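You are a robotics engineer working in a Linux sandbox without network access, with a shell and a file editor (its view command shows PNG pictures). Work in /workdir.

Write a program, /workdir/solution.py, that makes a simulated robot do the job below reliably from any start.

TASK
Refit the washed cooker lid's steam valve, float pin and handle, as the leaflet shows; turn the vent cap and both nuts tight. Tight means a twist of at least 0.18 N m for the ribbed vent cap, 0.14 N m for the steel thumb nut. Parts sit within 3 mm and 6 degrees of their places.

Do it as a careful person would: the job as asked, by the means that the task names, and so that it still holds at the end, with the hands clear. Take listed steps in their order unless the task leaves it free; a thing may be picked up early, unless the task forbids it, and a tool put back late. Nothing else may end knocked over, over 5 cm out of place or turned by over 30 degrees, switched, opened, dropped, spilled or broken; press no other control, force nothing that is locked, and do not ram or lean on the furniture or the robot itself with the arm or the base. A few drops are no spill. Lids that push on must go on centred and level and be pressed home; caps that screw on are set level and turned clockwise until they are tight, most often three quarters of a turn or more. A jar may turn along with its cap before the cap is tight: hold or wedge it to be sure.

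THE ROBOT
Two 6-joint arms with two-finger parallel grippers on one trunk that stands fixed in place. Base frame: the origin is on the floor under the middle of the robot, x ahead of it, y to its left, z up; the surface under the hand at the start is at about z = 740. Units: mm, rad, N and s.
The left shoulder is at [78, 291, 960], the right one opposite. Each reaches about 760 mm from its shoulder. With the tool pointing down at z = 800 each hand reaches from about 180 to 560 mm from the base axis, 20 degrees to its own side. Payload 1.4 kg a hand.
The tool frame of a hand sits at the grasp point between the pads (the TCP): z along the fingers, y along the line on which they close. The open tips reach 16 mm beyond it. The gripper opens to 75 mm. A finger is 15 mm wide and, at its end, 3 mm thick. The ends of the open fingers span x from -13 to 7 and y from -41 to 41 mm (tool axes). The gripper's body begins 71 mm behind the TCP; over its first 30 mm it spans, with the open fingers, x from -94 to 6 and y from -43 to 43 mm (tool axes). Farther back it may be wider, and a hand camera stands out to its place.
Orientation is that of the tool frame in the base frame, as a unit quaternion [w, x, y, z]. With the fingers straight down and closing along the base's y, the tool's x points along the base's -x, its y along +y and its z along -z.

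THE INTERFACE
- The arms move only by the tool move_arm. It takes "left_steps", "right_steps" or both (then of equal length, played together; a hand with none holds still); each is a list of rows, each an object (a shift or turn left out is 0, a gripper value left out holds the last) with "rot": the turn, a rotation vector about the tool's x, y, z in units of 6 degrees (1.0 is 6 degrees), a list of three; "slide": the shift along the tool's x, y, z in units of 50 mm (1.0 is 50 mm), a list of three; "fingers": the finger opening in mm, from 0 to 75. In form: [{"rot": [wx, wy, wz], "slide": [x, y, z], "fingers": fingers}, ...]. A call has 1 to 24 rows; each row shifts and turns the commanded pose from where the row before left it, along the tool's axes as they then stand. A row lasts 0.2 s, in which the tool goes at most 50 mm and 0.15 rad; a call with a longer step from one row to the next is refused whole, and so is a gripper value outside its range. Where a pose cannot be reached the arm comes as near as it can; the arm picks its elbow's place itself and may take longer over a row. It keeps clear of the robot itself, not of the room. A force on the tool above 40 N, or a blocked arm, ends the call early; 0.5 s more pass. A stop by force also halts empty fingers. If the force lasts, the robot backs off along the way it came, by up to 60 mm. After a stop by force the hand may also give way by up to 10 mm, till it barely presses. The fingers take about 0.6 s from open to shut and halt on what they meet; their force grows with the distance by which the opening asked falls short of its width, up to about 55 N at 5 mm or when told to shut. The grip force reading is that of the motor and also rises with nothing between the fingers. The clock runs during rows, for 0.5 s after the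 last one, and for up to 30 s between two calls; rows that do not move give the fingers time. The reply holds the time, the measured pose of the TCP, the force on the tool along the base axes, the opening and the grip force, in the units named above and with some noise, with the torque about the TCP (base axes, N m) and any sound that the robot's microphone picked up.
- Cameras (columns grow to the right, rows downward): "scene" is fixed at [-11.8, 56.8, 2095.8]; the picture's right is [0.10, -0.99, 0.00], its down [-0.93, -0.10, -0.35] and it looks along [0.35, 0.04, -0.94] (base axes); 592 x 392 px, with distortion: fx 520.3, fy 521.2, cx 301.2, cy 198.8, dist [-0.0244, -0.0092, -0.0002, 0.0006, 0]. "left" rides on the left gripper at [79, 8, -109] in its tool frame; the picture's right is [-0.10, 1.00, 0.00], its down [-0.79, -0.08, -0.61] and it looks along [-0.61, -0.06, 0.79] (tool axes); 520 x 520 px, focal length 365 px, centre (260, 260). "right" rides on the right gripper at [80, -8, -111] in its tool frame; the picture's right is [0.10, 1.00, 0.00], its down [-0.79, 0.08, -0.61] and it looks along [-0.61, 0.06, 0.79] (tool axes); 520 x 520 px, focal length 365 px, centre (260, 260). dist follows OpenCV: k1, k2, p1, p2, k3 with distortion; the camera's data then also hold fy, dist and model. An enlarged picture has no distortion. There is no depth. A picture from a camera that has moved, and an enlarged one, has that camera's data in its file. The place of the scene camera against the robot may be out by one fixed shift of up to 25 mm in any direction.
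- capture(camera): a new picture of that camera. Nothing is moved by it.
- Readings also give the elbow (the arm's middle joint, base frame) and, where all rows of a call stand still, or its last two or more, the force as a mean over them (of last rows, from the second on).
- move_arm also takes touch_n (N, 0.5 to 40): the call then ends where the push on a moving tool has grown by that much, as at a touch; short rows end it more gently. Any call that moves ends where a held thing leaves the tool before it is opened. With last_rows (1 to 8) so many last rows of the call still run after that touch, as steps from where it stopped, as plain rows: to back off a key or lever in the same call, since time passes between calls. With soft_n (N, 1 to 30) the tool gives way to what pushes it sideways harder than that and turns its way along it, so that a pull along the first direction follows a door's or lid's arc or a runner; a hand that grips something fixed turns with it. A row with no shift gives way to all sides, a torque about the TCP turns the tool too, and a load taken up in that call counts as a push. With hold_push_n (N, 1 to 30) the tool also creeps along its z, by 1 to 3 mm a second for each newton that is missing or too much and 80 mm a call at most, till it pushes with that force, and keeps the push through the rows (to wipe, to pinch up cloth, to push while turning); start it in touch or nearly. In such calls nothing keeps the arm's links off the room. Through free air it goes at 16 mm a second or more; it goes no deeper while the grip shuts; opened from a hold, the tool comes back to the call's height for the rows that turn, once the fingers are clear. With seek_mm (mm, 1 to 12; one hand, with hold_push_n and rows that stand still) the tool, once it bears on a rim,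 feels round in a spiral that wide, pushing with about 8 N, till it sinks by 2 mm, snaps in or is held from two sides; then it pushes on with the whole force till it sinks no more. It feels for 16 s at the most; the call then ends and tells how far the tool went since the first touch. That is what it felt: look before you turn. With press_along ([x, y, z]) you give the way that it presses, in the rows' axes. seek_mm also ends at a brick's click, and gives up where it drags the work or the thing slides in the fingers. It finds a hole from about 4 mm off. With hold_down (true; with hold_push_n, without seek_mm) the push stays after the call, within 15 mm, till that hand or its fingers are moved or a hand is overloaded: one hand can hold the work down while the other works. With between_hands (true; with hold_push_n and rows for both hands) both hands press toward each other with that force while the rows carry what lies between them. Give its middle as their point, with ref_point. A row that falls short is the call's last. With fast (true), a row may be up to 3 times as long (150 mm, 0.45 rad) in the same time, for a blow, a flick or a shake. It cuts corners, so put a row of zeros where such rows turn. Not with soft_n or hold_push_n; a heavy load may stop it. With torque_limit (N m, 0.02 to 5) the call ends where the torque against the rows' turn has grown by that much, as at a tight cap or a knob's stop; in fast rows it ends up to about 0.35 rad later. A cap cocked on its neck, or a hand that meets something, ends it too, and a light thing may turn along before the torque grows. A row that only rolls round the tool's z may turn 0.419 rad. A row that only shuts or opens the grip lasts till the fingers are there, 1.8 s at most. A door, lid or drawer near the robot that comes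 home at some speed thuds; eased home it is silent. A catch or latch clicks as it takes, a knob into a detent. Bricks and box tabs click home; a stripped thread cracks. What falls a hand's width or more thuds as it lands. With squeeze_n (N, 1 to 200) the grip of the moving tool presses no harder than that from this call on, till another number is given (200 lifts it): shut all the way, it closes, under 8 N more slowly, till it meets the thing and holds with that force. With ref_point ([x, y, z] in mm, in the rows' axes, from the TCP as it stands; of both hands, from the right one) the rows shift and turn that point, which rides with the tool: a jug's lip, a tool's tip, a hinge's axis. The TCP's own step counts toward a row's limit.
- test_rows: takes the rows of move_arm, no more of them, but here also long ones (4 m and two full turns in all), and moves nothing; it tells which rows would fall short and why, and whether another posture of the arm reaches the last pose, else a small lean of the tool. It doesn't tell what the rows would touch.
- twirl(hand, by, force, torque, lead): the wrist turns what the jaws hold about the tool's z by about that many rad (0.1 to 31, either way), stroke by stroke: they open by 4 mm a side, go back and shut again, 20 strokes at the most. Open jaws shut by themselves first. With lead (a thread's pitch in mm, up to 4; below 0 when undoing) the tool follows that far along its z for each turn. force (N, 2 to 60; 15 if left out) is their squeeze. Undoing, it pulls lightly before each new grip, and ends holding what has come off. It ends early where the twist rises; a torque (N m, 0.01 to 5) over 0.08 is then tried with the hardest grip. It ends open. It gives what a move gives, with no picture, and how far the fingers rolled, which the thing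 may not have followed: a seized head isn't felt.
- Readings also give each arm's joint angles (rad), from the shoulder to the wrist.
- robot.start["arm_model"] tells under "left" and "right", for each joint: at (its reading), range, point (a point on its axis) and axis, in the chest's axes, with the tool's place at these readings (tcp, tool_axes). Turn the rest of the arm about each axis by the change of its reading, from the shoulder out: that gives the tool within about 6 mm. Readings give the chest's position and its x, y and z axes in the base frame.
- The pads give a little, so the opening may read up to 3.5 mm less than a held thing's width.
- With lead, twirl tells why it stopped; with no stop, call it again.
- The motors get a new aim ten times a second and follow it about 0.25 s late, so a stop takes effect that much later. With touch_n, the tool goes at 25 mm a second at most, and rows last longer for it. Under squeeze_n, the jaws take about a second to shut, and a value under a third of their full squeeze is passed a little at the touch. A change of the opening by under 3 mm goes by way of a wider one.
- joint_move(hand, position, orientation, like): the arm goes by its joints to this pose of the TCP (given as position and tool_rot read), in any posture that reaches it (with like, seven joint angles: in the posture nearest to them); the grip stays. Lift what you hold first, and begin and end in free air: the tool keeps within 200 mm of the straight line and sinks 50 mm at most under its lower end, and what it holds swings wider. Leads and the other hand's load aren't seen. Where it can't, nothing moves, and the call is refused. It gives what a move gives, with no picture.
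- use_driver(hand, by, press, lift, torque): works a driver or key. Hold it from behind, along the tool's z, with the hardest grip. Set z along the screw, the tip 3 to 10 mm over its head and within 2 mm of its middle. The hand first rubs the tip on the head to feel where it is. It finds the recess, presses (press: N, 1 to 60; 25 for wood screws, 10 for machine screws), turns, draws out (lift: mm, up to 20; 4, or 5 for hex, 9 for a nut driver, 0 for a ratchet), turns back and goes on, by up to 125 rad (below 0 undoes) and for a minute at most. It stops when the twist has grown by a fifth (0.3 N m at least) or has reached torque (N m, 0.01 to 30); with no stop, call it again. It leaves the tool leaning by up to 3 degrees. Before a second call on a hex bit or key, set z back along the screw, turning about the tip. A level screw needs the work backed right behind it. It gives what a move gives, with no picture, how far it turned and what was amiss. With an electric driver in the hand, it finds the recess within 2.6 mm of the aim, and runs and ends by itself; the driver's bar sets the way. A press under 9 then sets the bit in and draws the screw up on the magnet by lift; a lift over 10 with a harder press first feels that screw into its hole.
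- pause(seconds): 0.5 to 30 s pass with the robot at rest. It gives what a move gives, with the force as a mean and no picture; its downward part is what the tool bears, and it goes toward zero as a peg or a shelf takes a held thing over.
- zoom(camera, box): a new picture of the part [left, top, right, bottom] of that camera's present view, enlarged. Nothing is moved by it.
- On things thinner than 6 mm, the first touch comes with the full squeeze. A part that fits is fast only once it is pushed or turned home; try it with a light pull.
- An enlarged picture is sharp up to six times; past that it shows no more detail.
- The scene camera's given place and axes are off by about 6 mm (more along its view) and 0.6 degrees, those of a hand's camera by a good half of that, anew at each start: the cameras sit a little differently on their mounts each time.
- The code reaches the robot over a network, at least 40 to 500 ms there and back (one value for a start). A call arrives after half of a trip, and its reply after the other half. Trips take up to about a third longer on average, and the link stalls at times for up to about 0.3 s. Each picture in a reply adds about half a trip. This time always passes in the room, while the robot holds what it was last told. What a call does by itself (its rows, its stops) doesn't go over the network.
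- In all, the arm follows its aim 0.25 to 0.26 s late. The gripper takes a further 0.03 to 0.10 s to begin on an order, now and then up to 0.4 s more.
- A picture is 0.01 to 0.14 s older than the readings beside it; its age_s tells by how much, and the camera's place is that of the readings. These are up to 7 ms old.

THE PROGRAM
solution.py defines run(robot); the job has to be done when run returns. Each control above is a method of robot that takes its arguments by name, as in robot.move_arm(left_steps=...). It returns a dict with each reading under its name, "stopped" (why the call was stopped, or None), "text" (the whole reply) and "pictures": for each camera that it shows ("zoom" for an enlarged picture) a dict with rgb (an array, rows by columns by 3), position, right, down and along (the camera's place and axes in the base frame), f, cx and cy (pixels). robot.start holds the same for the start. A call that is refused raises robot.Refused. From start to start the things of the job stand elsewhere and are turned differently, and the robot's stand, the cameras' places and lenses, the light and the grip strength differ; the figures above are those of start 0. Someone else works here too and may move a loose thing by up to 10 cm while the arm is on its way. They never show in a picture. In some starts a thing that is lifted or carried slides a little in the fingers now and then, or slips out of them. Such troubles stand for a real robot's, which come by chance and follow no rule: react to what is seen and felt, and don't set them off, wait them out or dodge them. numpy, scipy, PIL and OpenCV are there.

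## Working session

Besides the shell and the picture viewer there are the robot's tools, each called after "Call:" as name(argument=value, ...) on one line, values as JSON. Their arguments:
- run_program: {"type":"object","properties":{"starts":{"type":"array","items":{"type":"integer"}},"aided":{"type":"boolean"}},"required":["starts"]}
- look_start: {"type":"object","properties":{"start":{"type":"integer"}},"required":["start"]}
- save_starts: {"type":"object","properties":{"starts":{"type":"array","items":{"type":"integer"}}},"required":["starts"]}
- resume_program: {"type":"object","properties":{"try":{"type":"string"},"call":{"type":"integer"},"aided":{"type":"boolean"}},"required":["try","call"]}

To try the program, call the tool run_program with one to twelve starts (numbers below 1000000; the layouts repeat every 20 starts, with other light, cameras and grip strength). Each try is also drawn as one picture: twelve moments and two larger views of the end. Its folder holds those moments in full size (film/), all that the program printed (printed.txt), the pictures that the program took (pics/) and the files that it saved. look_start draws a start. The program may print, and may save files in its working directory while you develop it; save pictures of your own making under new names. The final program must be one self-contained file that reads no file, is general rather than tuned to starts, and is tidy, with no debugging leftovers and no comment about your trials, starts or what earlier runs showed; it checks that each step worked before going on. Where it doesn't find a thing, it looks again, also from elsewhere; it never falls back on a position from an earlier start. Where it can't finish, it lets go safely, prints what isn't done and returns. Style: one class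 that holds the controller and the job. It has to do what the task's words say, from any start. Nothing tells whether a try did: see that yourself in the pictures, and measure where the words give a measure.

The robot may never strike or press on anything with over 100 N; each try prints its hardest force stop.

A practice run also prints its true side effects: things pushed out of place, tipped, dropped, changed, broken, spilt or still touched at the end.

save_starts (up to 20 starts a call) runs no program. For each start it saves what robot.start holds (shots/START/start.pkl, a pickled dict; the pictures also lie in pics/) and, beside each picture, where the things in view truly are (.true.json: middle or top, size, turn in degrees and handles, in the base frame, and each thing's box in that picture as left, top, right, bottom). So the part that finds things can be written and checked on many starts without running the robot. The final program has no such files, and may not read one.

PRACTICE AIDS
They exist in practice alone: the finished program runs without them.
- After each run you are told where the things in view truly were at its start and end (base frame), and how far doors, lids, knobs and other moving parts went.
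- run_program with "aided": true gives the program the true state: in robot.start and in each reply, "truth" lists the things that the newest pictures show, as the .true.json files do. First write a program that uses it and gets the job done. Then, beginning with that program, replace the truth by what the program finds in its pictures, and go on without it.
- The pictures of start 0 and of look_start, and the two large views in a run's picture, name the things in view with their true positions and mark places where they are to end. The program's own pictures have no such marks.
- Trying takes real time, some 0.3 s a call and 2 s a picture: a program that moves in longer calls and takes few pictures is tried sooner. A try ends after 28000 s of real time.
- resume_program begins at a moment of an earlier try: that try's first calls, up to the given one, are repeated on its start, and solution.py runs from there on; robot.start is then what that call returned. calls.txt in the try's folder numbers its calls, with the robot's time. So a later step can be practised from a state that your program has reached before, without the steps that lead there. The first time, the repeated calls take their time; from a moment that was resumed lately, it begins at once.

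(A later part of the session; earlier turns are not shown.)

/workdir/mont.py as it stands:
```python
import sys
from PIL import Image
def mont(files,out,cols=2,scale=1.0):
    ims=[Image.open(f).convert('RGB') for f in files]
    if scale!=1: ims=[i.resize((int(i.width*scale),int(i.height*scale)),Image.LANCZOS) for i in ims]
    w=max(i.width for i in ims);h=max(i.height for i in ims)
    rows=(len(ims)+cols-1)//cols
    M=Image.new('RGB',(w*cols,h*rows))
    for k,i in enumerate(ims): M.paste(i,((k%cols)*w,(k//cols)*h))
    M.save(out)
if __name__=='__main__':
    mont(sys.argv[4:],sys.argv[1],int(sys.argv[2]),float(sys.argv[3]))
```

View /tmp/a.png

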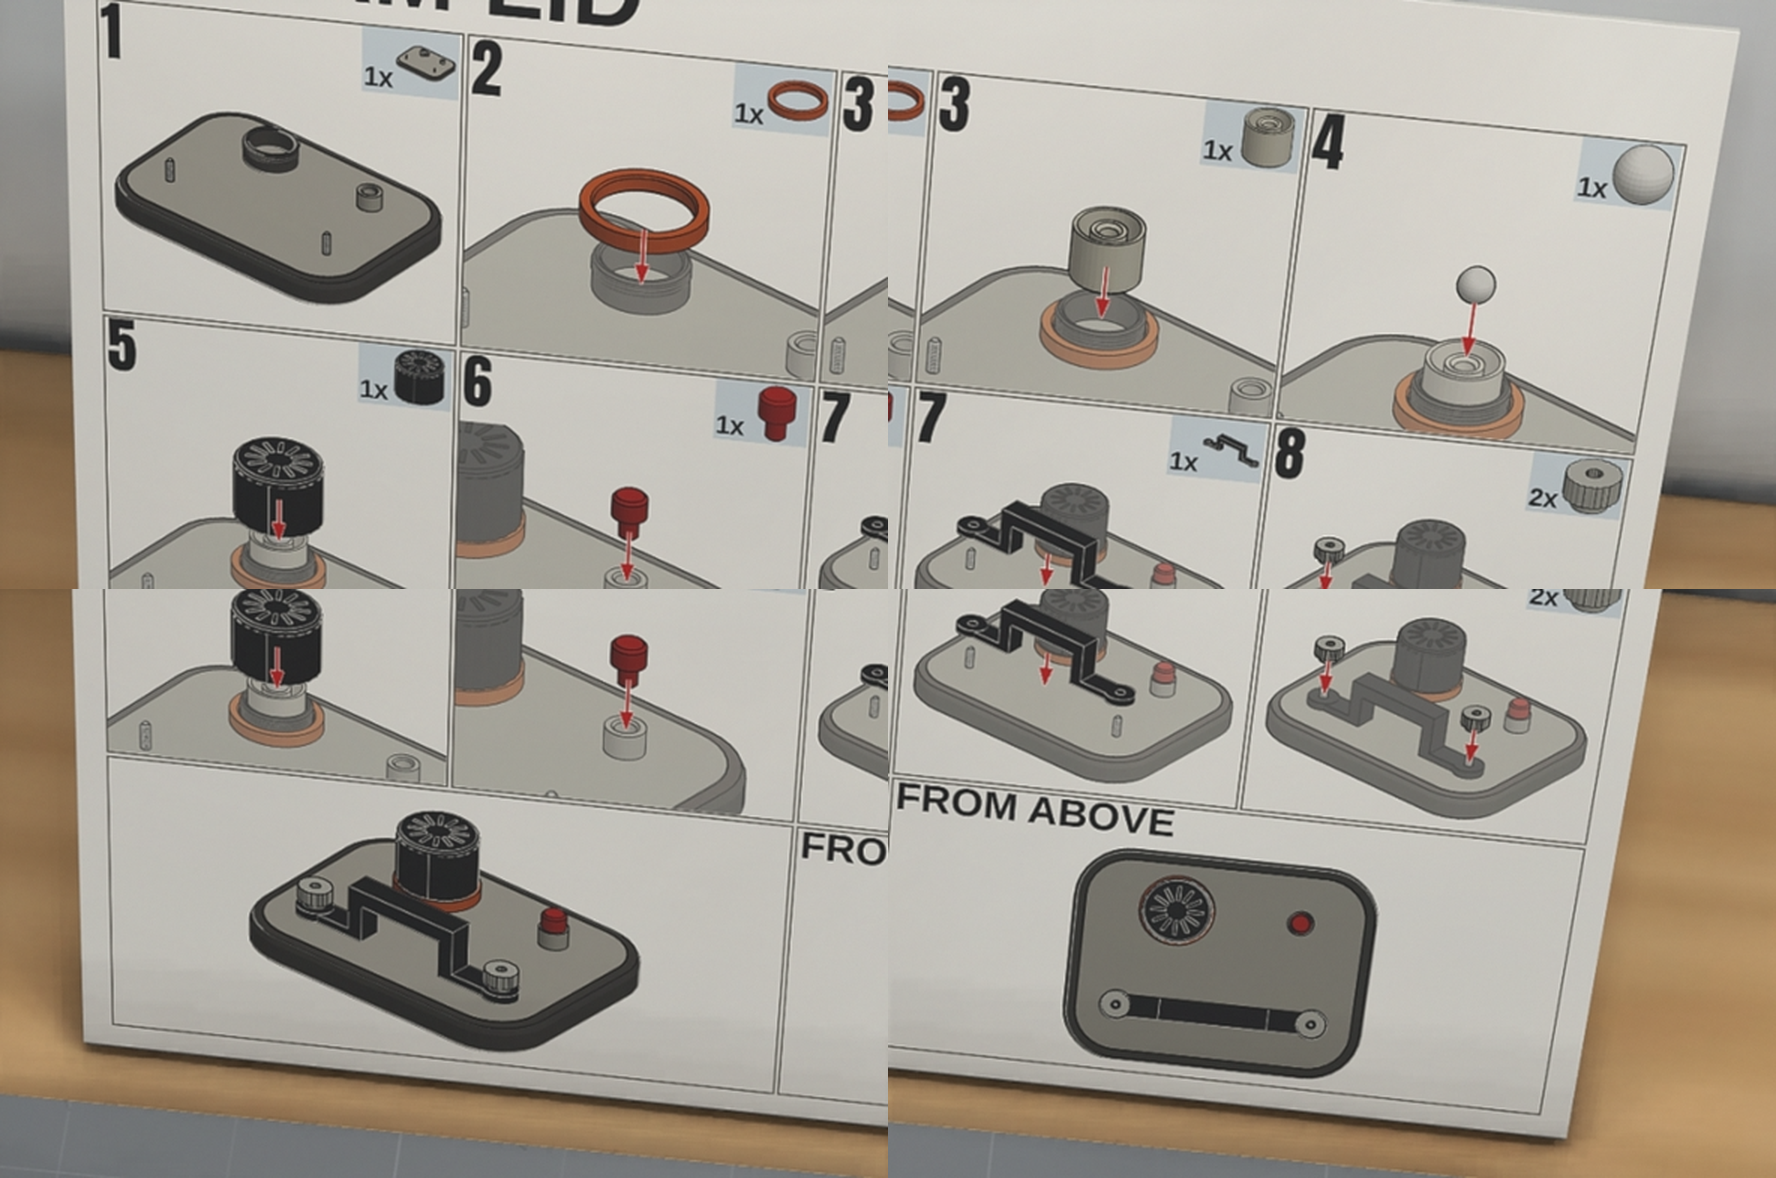

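View /tmp/b.png

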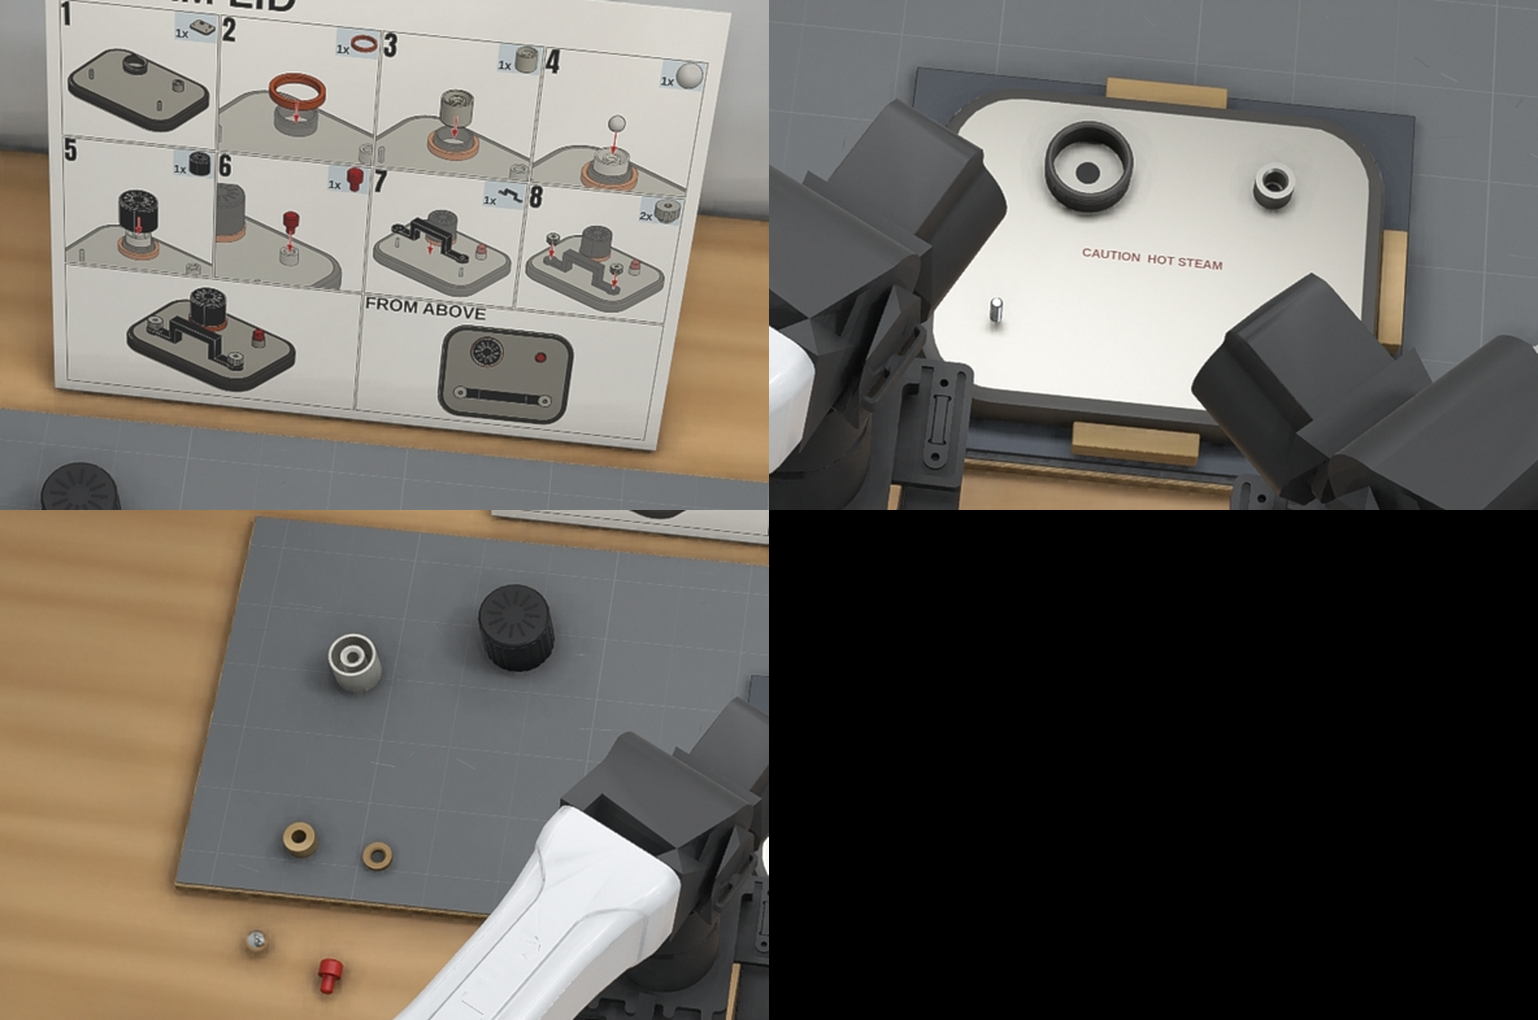

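View /workdir/runs/002_start0/film.png

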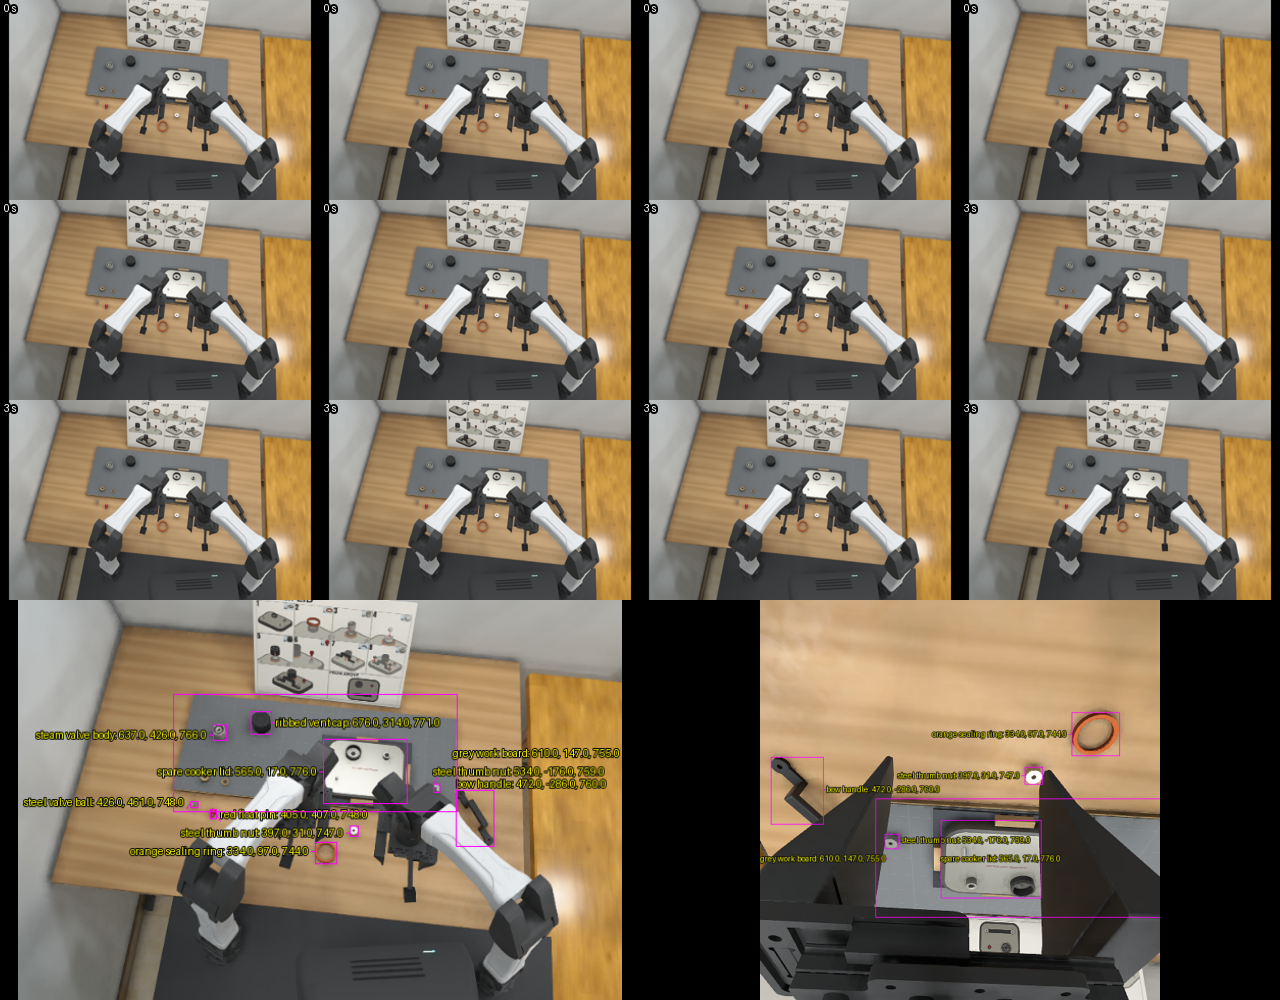

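```bash
cd /workdir; python3 - <<'EOF'
import json
for s in range(20):
    th={}
    for c in ['scene','left','right']:
        for t in json.load(open(f'shots/{s}/pics/000_{c}.true.json'))['things']:
            th[(t['name'],tuple(t['centre']))]=t
    print('start',s)
    for t in th.values(): print('   ',t['name'],[int(v) for v in t['centre']],[int(v) for v in t['size']],t['yaw'],t['tilt'],t['foot_top_z'])
EOF
python3 mont.py /tmp/a.png 3 1 shots/{0,1,2,3,4,5,6,7,8}/pics/000_scene.png;python3 mont.py /tmp/b.png 3 1 shots/{9,10,11,12,13,14,15,16,17,18,19}/pics/000_scene.png
```

```text
start 0
    orange sealing ring [334, 97, 744] [55, 55, 8] -85.0 0 [740.0, 748.0]
    steam valve body [637, 426, 766] [34, 34, 28] -74.0 0 [752.0, 780.0]
    steel valve ball [426, 461, 748] [16, 16, 16] 12.0 0 [740.0, 756.0]
    red float pin [405, 407, 748] [16, 16, 23] 89.0 90 [738.0, 757.0]
    bow handle [472, -286, 760] [168, 23, 40] -148.0 0 [740.0, 780.0]
    ribbed vent cap [676, 314, 771] [52, 52, 39] -179.0 0 [752.0, 791.0]
    steel thumb nut [534, -176, 759] [22, 21, 15] -73.0 0 [752.0, 767.0]
    steel thumb nut [397, 31, 747] [22, 21, 15] 97.0 0 [740.0, 755.0]
    spare cooker lid [565, 17, 776] [220, 170, 40] -90.0 0 [756.0, 796.0]
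    grey work board [610, 147, 755] [760, 300, 30] -90.0 0 [740.0, 770.0]
start 1
    orange sealing ring [598, 134, 756] [55, 55, 8] -119.0 0 [752.0, 760.0]
    steam valve body [354, 288, 754] [34, 34, 28] 135.0 0 [740.0, 768.0]
    steel valve ball [357, 378, 748] [16, 16, 16] 177.0 0 [740.0, 756.0]
    red float pin [392, 236, 751] [16, 16, 23] 0.0 0 [740.0, 763.0]
    bow handle [510, -198, 772] [168, 23, 40] 0.0 0 [752.0, 792.0]
    ribbed vent cap [614, 318, 771] [52, 52, 39] -139.0 0 [752.0, 791.0]
    steel thumb nut [388, -223, 747] [22, 21, 15] -8.0 0 [740.0, 755.0]
    steel thumb nut [589, -255, 759] [22, 21, 15] -141.0 0 [752.0, 767.0]
    spare cooker lid [515, -33, 776] [220, 170, 40] -90.0 0 [756.0, 796.0]
    grey work board [560, 97, 755] [760, 300, 30] -90.0 0 [740.0, 770.0]
start 2
    orange sealing ring [280, -19, 744] [55, 55, 8] 29.0 0 [740.0, 748.0]
    steam valve body [603, 105, 766] [34, 34, 28] 92.0 0 [752.0, 780.0]
    steel valve ball [595, 294, 760] [16, 16, 16] 46.0 0 [752.0, 768.0]
    red float pin [435, 359, 763] [16, 16, 23] 87.0 0 [752.0, 775.0]
    bow handle [386, -328, 760] [168, 23, 40] -93.0 0 [740.0, 780.0]
    ribbed vent cap [529, 85, 771] [52, 52, 39] -45.0 0 [752.0, 791.0]
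    steel thumb nut [500, -288, 759] [22, 21, 15] 69.0 0 [752.0, 767.0]
    steel thumb nut [596, -380, 759] [22, 21, 15] -29.0 0 [752.0, 767.0]
    spare cooker lid [515, -133, 776] [220, 170, 40] -90.0 0 [756.0, 796.0]
    grey work board [560, -3, 755] [760, 300, 30] -90.0 0 [740.0, 770.0]
start 3
    orange sealing ring [497, 178, 756] [55, 55, 8] -36.0 0 [752.0, 760.0]
    steam valve body [467, 330, 766] [34, 34, 28] -42.0 0 [752.0, 780.0]
    steel valve ball [535, 487, 760] [16, 16, 16] -17.0 0 [752.0, 768.0]
    red float pin [352, 140, 751] [16, 16, 23] 28.0 0 [740.0, 763.0]
    bow handle [378, -133, 769] [168, 23, 40] 171.0 6 [740.0, 798.0]
    ribbed vent cap [629, 362, 771] [52, 52, 39] -178.0 0 [752.0, 791.0]
    steel thumb nut [593, -202, 759] [22, 21, 15] -8.0 0 [752.0, 767.0]
    steel thumb nut [400, -193, 750] [22, 21, 15] -118.0 90 [736.0, 765.0]
start 4
    orange sealing ring [370, 274, 744] [55, 55, 8] -121.0 0 [740.0, 748.0]
    steam valve body [496, 196, 760] [34, 34, 28] 99.0 31 [738.0, 782.0]
    steel valve ball [544, 475, 760] [16, 16, 16] 131.0 0 [752.0, 768.0]
    red float pin [498, 414, 751] [16, 16, 23] 90.0 0 [740.0, 763.0]
    bow handle [470, -308, 760] [168, 23, 40] -42.0 0 [740.0, 780.0]
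    ribbed vent cap [733, 215, 771] [52, 52, 39] -116.0 0 [752.0, 791.0]
    steel thumb nut [474, -151, 747] [22, 21, 15] -30.0 0 [740.0, 755.0]
    steel thumb nut [667, -275, 759] [22, 21, 15] -125.0 0 [752.0, 767.0]
    spare cooker lid [615, -33, 776] [220, 170, 40] -90.0 0 [756.0, 796.0]
start 5
    orange sealing ring [414, 282, 756] [55, 55, 8] 77.0 0 [752.0, 760.0]
    steam valve body [551, 388, 766] [34, 34, 28] 128.0 0 [752.0, 780.0]
    steel valve ball [628, 171, 760] [16, 16, 16] -109.0 0 [752.0, 768.0]
    red float pin [544, 185, 763] [16, 16, 23] 166.0 0 [752.0, 775.0]
    bow handle [352, -161, 760] [168, 23, 40] -105.0 0 [740.0, 780.0]
    ribbed vent cap [461, 537, 769] [52, 52, 39] -159.0 25 [736.0, 801.0]
    steel thumb nut [520, -223, 759] [22, 21, 15] -143.0 0 [752.0, 767.0]
    steel thumb nut [432, -261, 747] [22, 21, 15] 39.0 0 [740.0, 755.0]
    spare cooker lid [515, 17, 776] [220, 170, 40] -90.0 0 [756.0, 796.0]
    grey work board [560, 147, 755] [760, 300, 30] -90.0 0 [740.0, 770.0]
start 6
    orange sealing ring [261, 394, 744] [55, 55, 8] 170.0 0 [740.0, 748.0]
    steam valve body [501, 509, 766] [34, 34, 28] 122.0 0 [752.0, 780.0]
    steel valve ball [488, 324, 760] [16, 16, 16] 18.0 0 [752.0, 768.0]
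    red float pin [574, 523, 763] [16, 16, 23] -179.0 0 [752.0, 775.0]
    bow handle [609, -137, 772] [168, 23, 40] -119.0 0 [752.0, 792.0]
    ribbed vent cap [364, 347, 759] [52, 52, 39] 45.0 0 [740.0, 779.0]
    steel thumb nut [418, -108, 759] [22, 21, 15] 175.0 0 [752.0, 767.0]
    steel thumb nut [380, -38, 747] [22, 21, 15] -17.0 0 [740.0, 755.0]
    spare cooker lid [515, 67, 776] [220, 170, 40] -90.0 0 [756.0, 796.0]
    grey work board [560, 197, 755] [760, 300, 30] -90.0 0 [740.0, 770.0]
start 7
    orange sealing ring [497, 163, 756] [55, 55, 8] 95.0 0 [752.0, 760.0]
    steam valve body [564, 276, 766] [34, 34, 28] 103.0 0 [752.0, 780.0]
    steel valve ball [487, 60, 760] [16, 16, 16] -38.0 0 [752.0, 768.0]
    red float pin [425, 253, 763] [16, 16, 23] 5.0 0 [752.0, 775.0]
    bow handle [375, -257, 768] [168, 23, 40] -14.0 6 [740.0, 797.0]
    ribbed vent cap [369, 215, 759] [52, 52, 39] 10.0 0 [740.0, 779.0]
    steel thumb nut [347, -40, 747] [22, 21, 15] -115.0 0 [740.0, 755.0]
    steel thumb nut [357, -108, 747] [22, 21, 15] 101.0 0 [740.0, 755.0]
    spare cooker lid [515, -83, 776] [220, 170, 40] -90.0 0 [756.0, 796.0]
    grey work board [560, 47, 755] [760, 300, 30] -90.0 0 [740.0, 770.0]
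start 8
    orange sealing ring [465, 284, 744] [55, 55, 8] -73.0 0 [740.0, 748.0]
    steam valve body [501, 117, 754] [34, 34, 28] 126.0 0 [740.0, 768.0]
    steel valve ball [496, 215, 748] [16, 16, 16] 9.0 0 [740.0, 756.0]
    red float pin [755, 159, 763] [16, 16, 23] 128.0 0 [752.0, 775.0]
    bow handle [519, -323, 760] [168, 23, 40] 131.0 0 [740.0, 780.0]
    ribbed vent cap [576, 197, 771] [52, 52, 39] -159.0 0 [752.0, 791.0]
    steel thumb nut [544, -200, 747] [22, 21, 15] 134.0 0 [740.0, 755.0]
    steel thumb nut [712, -345, 747] [22, 21, 15] 51.0 0 [740.0, 755.0]
start 9
    orange sealing ring [429, 581, 753] [55, 55, 8] -32.0 20 [736.0, 770.0]
    steam valve body [547, 226, 766] [34, 34, 28] 11.0 0 [752.0, 780.0]
    steel valve ball [577, 390, 760] [16, 16, 16] -81.0 0 [752.0, 768.0]
    red float pin [393, 414, 751] [16, 16, 23] 57.0 0 [740.0, 763.0]
    bow handle [578, -149, 772] [168, 23, 40] -77.0 0 [752.0, 792.0]
    ribbed vent cap [391, 227, 766] [52, 52, 39] -37.0 18 [737.0, 796.0]
    steel thumb nut [386, -209, 747] [22, 21, 15] -50.0 0 [740.0, 755.0]
    steel thumb nut [516, -196, 747] [22, 21, 15] -26.0 0 [740.0, 755.0]
    spare cooker lid [515, 67, 776] [220, 170, 40] -90.0 0 [756.0, 796.0]
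    grey work board [560, 197, 755] [760, 300, 30] -90.0 0 [740.0, 770.0]
start 10
    orange sealing ring [324, 128, 744] [55, 55, 8] -93.0 0 [740.0, 748.0]
    steam valve body [348, 218, 754] [34, 34, 28] -7.0 0 [740.0, 768.0]
    steel valve ball [612, 392, 760] [16, 16, 16] 60.0 0 [752.0, 768.0]
    red float pin [473, 543, 763] [16, 16, 23] 16.0 0 [752.0, 775.0]
    bow handle [545, -99, 772] [168, 23, 40] -157.0 0 [752.0, 792.0]
    ribbed vent cap [615, 249, 771] [52, 52, 39] 104.0 0 [752.0, 791.0]
    steel thumb nut [478, -240, 747] [22, 21, 15] -121.0 0 [740.0, 755.0]
    steel thumb nut [361, -105, 747] [22, 21, 15] -71.0 0 [740.0, 755.0]
    spare cooker lid [515, 67, 776] [220, 170, 40] -90.0 0 [756.0, 796.0]
    grey work board [560, 197, 755] [760, 300, 30] -90.0 0 [740.0, 770.0]
start 11
    orange sealing ring [297, 216, 744] [55, 55, 8] -27.0 0 [740.0, 748.0]
    steam valve body [522, 175, 766] [34, 34, 28] 143.0 0 [752.0, 780.0]
    steel valve ball [458, 426, 760] [16, 16, 16] 69.0 0 [752.0, 768.0]
    red float pin [361, 83, 751] [16, 16, 23] -56.0 0 [740.0, 763.0]
    bow handle [356, -219, 750] [168, 23, 40] -104.0 94 [738.0, 763.0]
    ribbed vent cap [468, 277, 771] [52, 52, 39] -50.0 0 [752.0, 791.0]
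    steel thumb nut [539, -329, 747] [22, 21, 15] -150.0 0 [740.0, 755.0]
    steel thumb nut [350, -22, 747] [22, 21, 15] 23.0 0 [740.0, 755.0]
    spare cooker lid [515, -33, 776] [220, 170, 40] -90.0 0 [756.0, 796.0]
    grey work board [560, 97, 755] [760, 300, 30] -90.0 0 [740.0, 770.0]
start 12
    orange sealing ring [427, 528, 753] [55, 55, 8] 128.0 20 [737.0, 768.0]
    steam valve body [357, 196, 754] [34, 34, 28] -40.0 0 [740.0, 768.0]
    steel valve ball [501, 291, 760] [16, 16, 16] -8.0 0 [752.0, 768.0]
    red float pin [596, 239, 763] [16, 16, 23] -140.0 0 [752.0, 775.0]
    bow handle [555, -213, 769] [168, 23, 40] -74.0 6 [740.0, 797.0]
    ribbed vent cap [602, 325, 771] [52, 52, 39] 119.0 0 [752.0, 791.0]
    steel thumb nut [365, 91, 747] [22, 21, 15] 55.0 0 [740.0, 755.0]
    steel thumb nut [348, -11, 747] [22, 21, 15] -108.0 0 [740.0, 755.0]
    spare cooker lid [515, 17, 776] [220, 170, 40] -90.0 0 [756.0, 796.0]
    grey work board [560, 147, 755] [760, 300, 30] -90.0 0 [740.0, 770.0]
start 13
    orange sealing ring [498, 405, 756] [55, 55, 8] 35.0 0 [752.0, 760.0]
    steam valve body [393, 402, 759] [34, 34, 28] -75.0 26 [738.0, 781.0]
    steel valve ball [550, 168, 760] [16, 16, 16] -87.0 0 [752.0, 768.0]
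    red float pin [574, 110, 763] [16, 16, 23] -91.0 0 [752.0, 775.0]
    bow handle [461, -189, 772] [168, 23, 40] -166.0 0 [752.0, 792.0]
    ribbed vent cap [364, 223, 759] [52, 52, 39] -110.0 0 [740.0, 779.0]
    steel thumb nut [511, -347, 747] [22, 21, 15] 104.0 0 [740.0, 755.0]
    steel thumb nut [508, -301, 747] [22, 21, 15] -131.0 0 [740.0, 755.0]
    spare cooker lid [515, -33, 776] [220, 170, 40] -90.0 0 [756.0, 796.0]
    grey work board [560, 97, 755] [760, 300, 30] -90.0 0 [740.0, 770.0]
start 14
    orange sealing ring [306, -130, 744] [55, 55, 8] 20.0 0 [740.0, 748.0]
    steam valve body [578, 197, 766] [34, 34, 28] 39.0 0 [752.0, 780.0]
    steel valve ball [374, 359, 748] [16, 16, 16] 66.0 0 [740.0, 756.0]
    red float pin [475, 100, 763] [16, 16, 23] -24.0 0 [752.0, 775.0]
    bow handle [510, -248, 772] [168, 23, 40] 0.0 0 [752.0, 792.0]
    ribbed vent cap [602, 117, 771] [52, 52, 39] 107.0 0 [752.0, 791.0]
    steel thumb nut [568, -291, 759] [22, 21, 15] 54.0 0 [752.0, 767.0]
    steel thumb nut [567, -343, 750] [22, 21, 15] 26.0 90 [736.0, 765.0]
start 15
    orange sealing ring [506, 143, 756] [55, 55, 8] -81.0 0 [752.0, 760.0]
    steam valve body [583, 279, 766] [34, 34, 28] -25.0 0 [752.0, 780.0]
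    steel valve ball [388, 223, 748] [16, 16, 16] 32.0 0 [740.0, 756.0]
    red float pin [396, 356, 748] [16, 16, 23] 86.0 90 [738.0, 757.0]
    bow handle [373, -136, 760] [168, 23, 40] -105.0 0 [740.0, 780.0]
    ribbed vent cap [502, 474, 771] [52, 52, 39] -95.0 0 [752.0, 791.0]
    steel thumb nut [373, 19, 747] [22, 21, 15] -1.0 0 [740.0, 755.0]
    steel thumb nut [555, -263, 759] [22, 21, 15] 82.0 0 [752.0, 767.0]
    spare cooker lid [515, -33, 776] [220, 170, 40] -90.0 0 [756.0, 796.0]
    grey work board [560, 97, 755] [760, 300, 30] -90.0 0 [740.0, 770.0]
start 16
    orange sealing ring [463, 114, 756] [55, 55, 8] -115.0 0 [752.0, 760.0]
    steam valve body [397, 326, 754] [34, 34, 28] 173.0 0 [740.0, 768.0]
    steel valve ball [527, 238, 760] [16, 16, 16] 74.0 0 [752.0, 768.0]
    red float pin [549, 299, 763] [16, 16, 23] -169.0 0 [752.0, 775.0]
    bow handle [432, -155, 760] [168, 23, 40] -84.0 0 [740.0, 780.0]
    ribbed vent cap [405, 232, 759] [52, 52, 39] 105.0 0 [740.0, 779.0]
    steel thumb nut [676, -148, 759] [22, 21, 15] -164.0 0 [752.0, 767.0]
    steel thumb nut [438, -4, 750] [22, 21, 15] -84.0 90 [737.0, 764.0]
    spare cooker lid [565, -83, 776] [220, 170, 40] -90.0 0 [756.0, 796.0]
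    grey work board [610, 47, 755] [760, 300, 30] -90.0 0 [740.0, 770.0]
start 17
    orange sealing ring [422, 150, 756] [55, 55, 8] -104.0 0 [752.0, 760.0]
    steam valve body [495, 146, 766] [34, 34, 28] 106.0 0 [752.0, 780.0]
    steel valve ball [433, 329, 760] [16, 16, 16] -34.0 0 [752.0, 768.0]
    red float pin [379, 278, 751] [16, 16, 23] 155.0 0 [740.0, 763.0]
    bow handle [348, -267, 760] [168, 23, 40] -97.0 0 [740.0, 780.0]
    ribbed vent cap [597, 232, 771] [52, 52, 39] -13.0 0 [752.0, 791.0]
    steel thumb nut [577, -331, 759] [22, 21, 15] 4.0 0 [752.0, 767.0]
    steel thumb nut [557, -248, 759] [22, 21, 15] 112.0 0 [752.0, 767.0]
    spare cooker lid [515, -83, 776] [220, 170, 40] -90.0 0 [756.0, 796.0]
    grey work board [560, 47, 755] [760, 300, 30] -90.0 0 [740.0, 770.0]
start 18
    orange sealing ring [284, 160, 744] [55, 55, 8] 176.0 0 [740.0, 748.0]
    steam valve body [537, 256, 766] [34, 34, 28] -46.0 0 [752.0, 780.0]
    steel valve ball [395, 520, 748] [16, 16, 16] -27.0 0 [740.0, 756.0]
    red float pin [611, 302, 763] [16, 16, 23] 37.0 0 [752.0, 775.0]
    bow handle [372, -213, 767] [168, 23, 40] -119.0 8 [739.0, 794.0]
    ribbed vent cap [484, 556, 771] [52, 52, 39] 119.0 0 [752.0, 791.0]
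    steel thumb nut [345, -33, 747] [22, 21, 15] -51.0 0 [740.0, 755.0]
    steel thumb nut [547, -174, 759] [22, 21, 15] -80.0 0 [752.0, 767.0]
    spare cooker lid [515, 67, 776] [220, 170, 40] -90.0 0 [756.0, 796.0]
    grey work board [560, 197, 755] [760, 300, 30] -90.0 0 [740.0, 770.0]
start 19
    orange sealing ring [348, 38, 744] [55, 55, 8] 104.0 0 [740.0, 748.0]
    steam valve body [468, 412, 766] [34, 34, 28] -174.0 0 [752.0, 780.0]
    steel valve ball [550, 392, 760] [16, 16, 16] -25.0 0 [752.0, 768.0]
    red float pin [571, 182, 763] [16, 16, 23] -71.0 0 [752.0, 775.0]
    bow handle [487, 77, 772] [168, 23, 40] -162.0 0 [752.0, 792.0]
    ribbed vent cap [597, 282, 771] [52, 52, 39] 169.0 0 [752.0, 791.0]
    steel thumb nut [355, -227, 747] [22, 21, 15] 82.0 0 [740.0, 755.0]
    steel thumb nut [499, -367, 747] [22, 21, 15] -70.0 180 [740.0, 755.0]
    spare cooker lid [515, -83, 776] [220, 170, 40] -90.0 0 [756.0, 796.0]
    grey work board [560, 47, 755] [760, 300, 30] -90.0 0 [740.0, 770.0]
```

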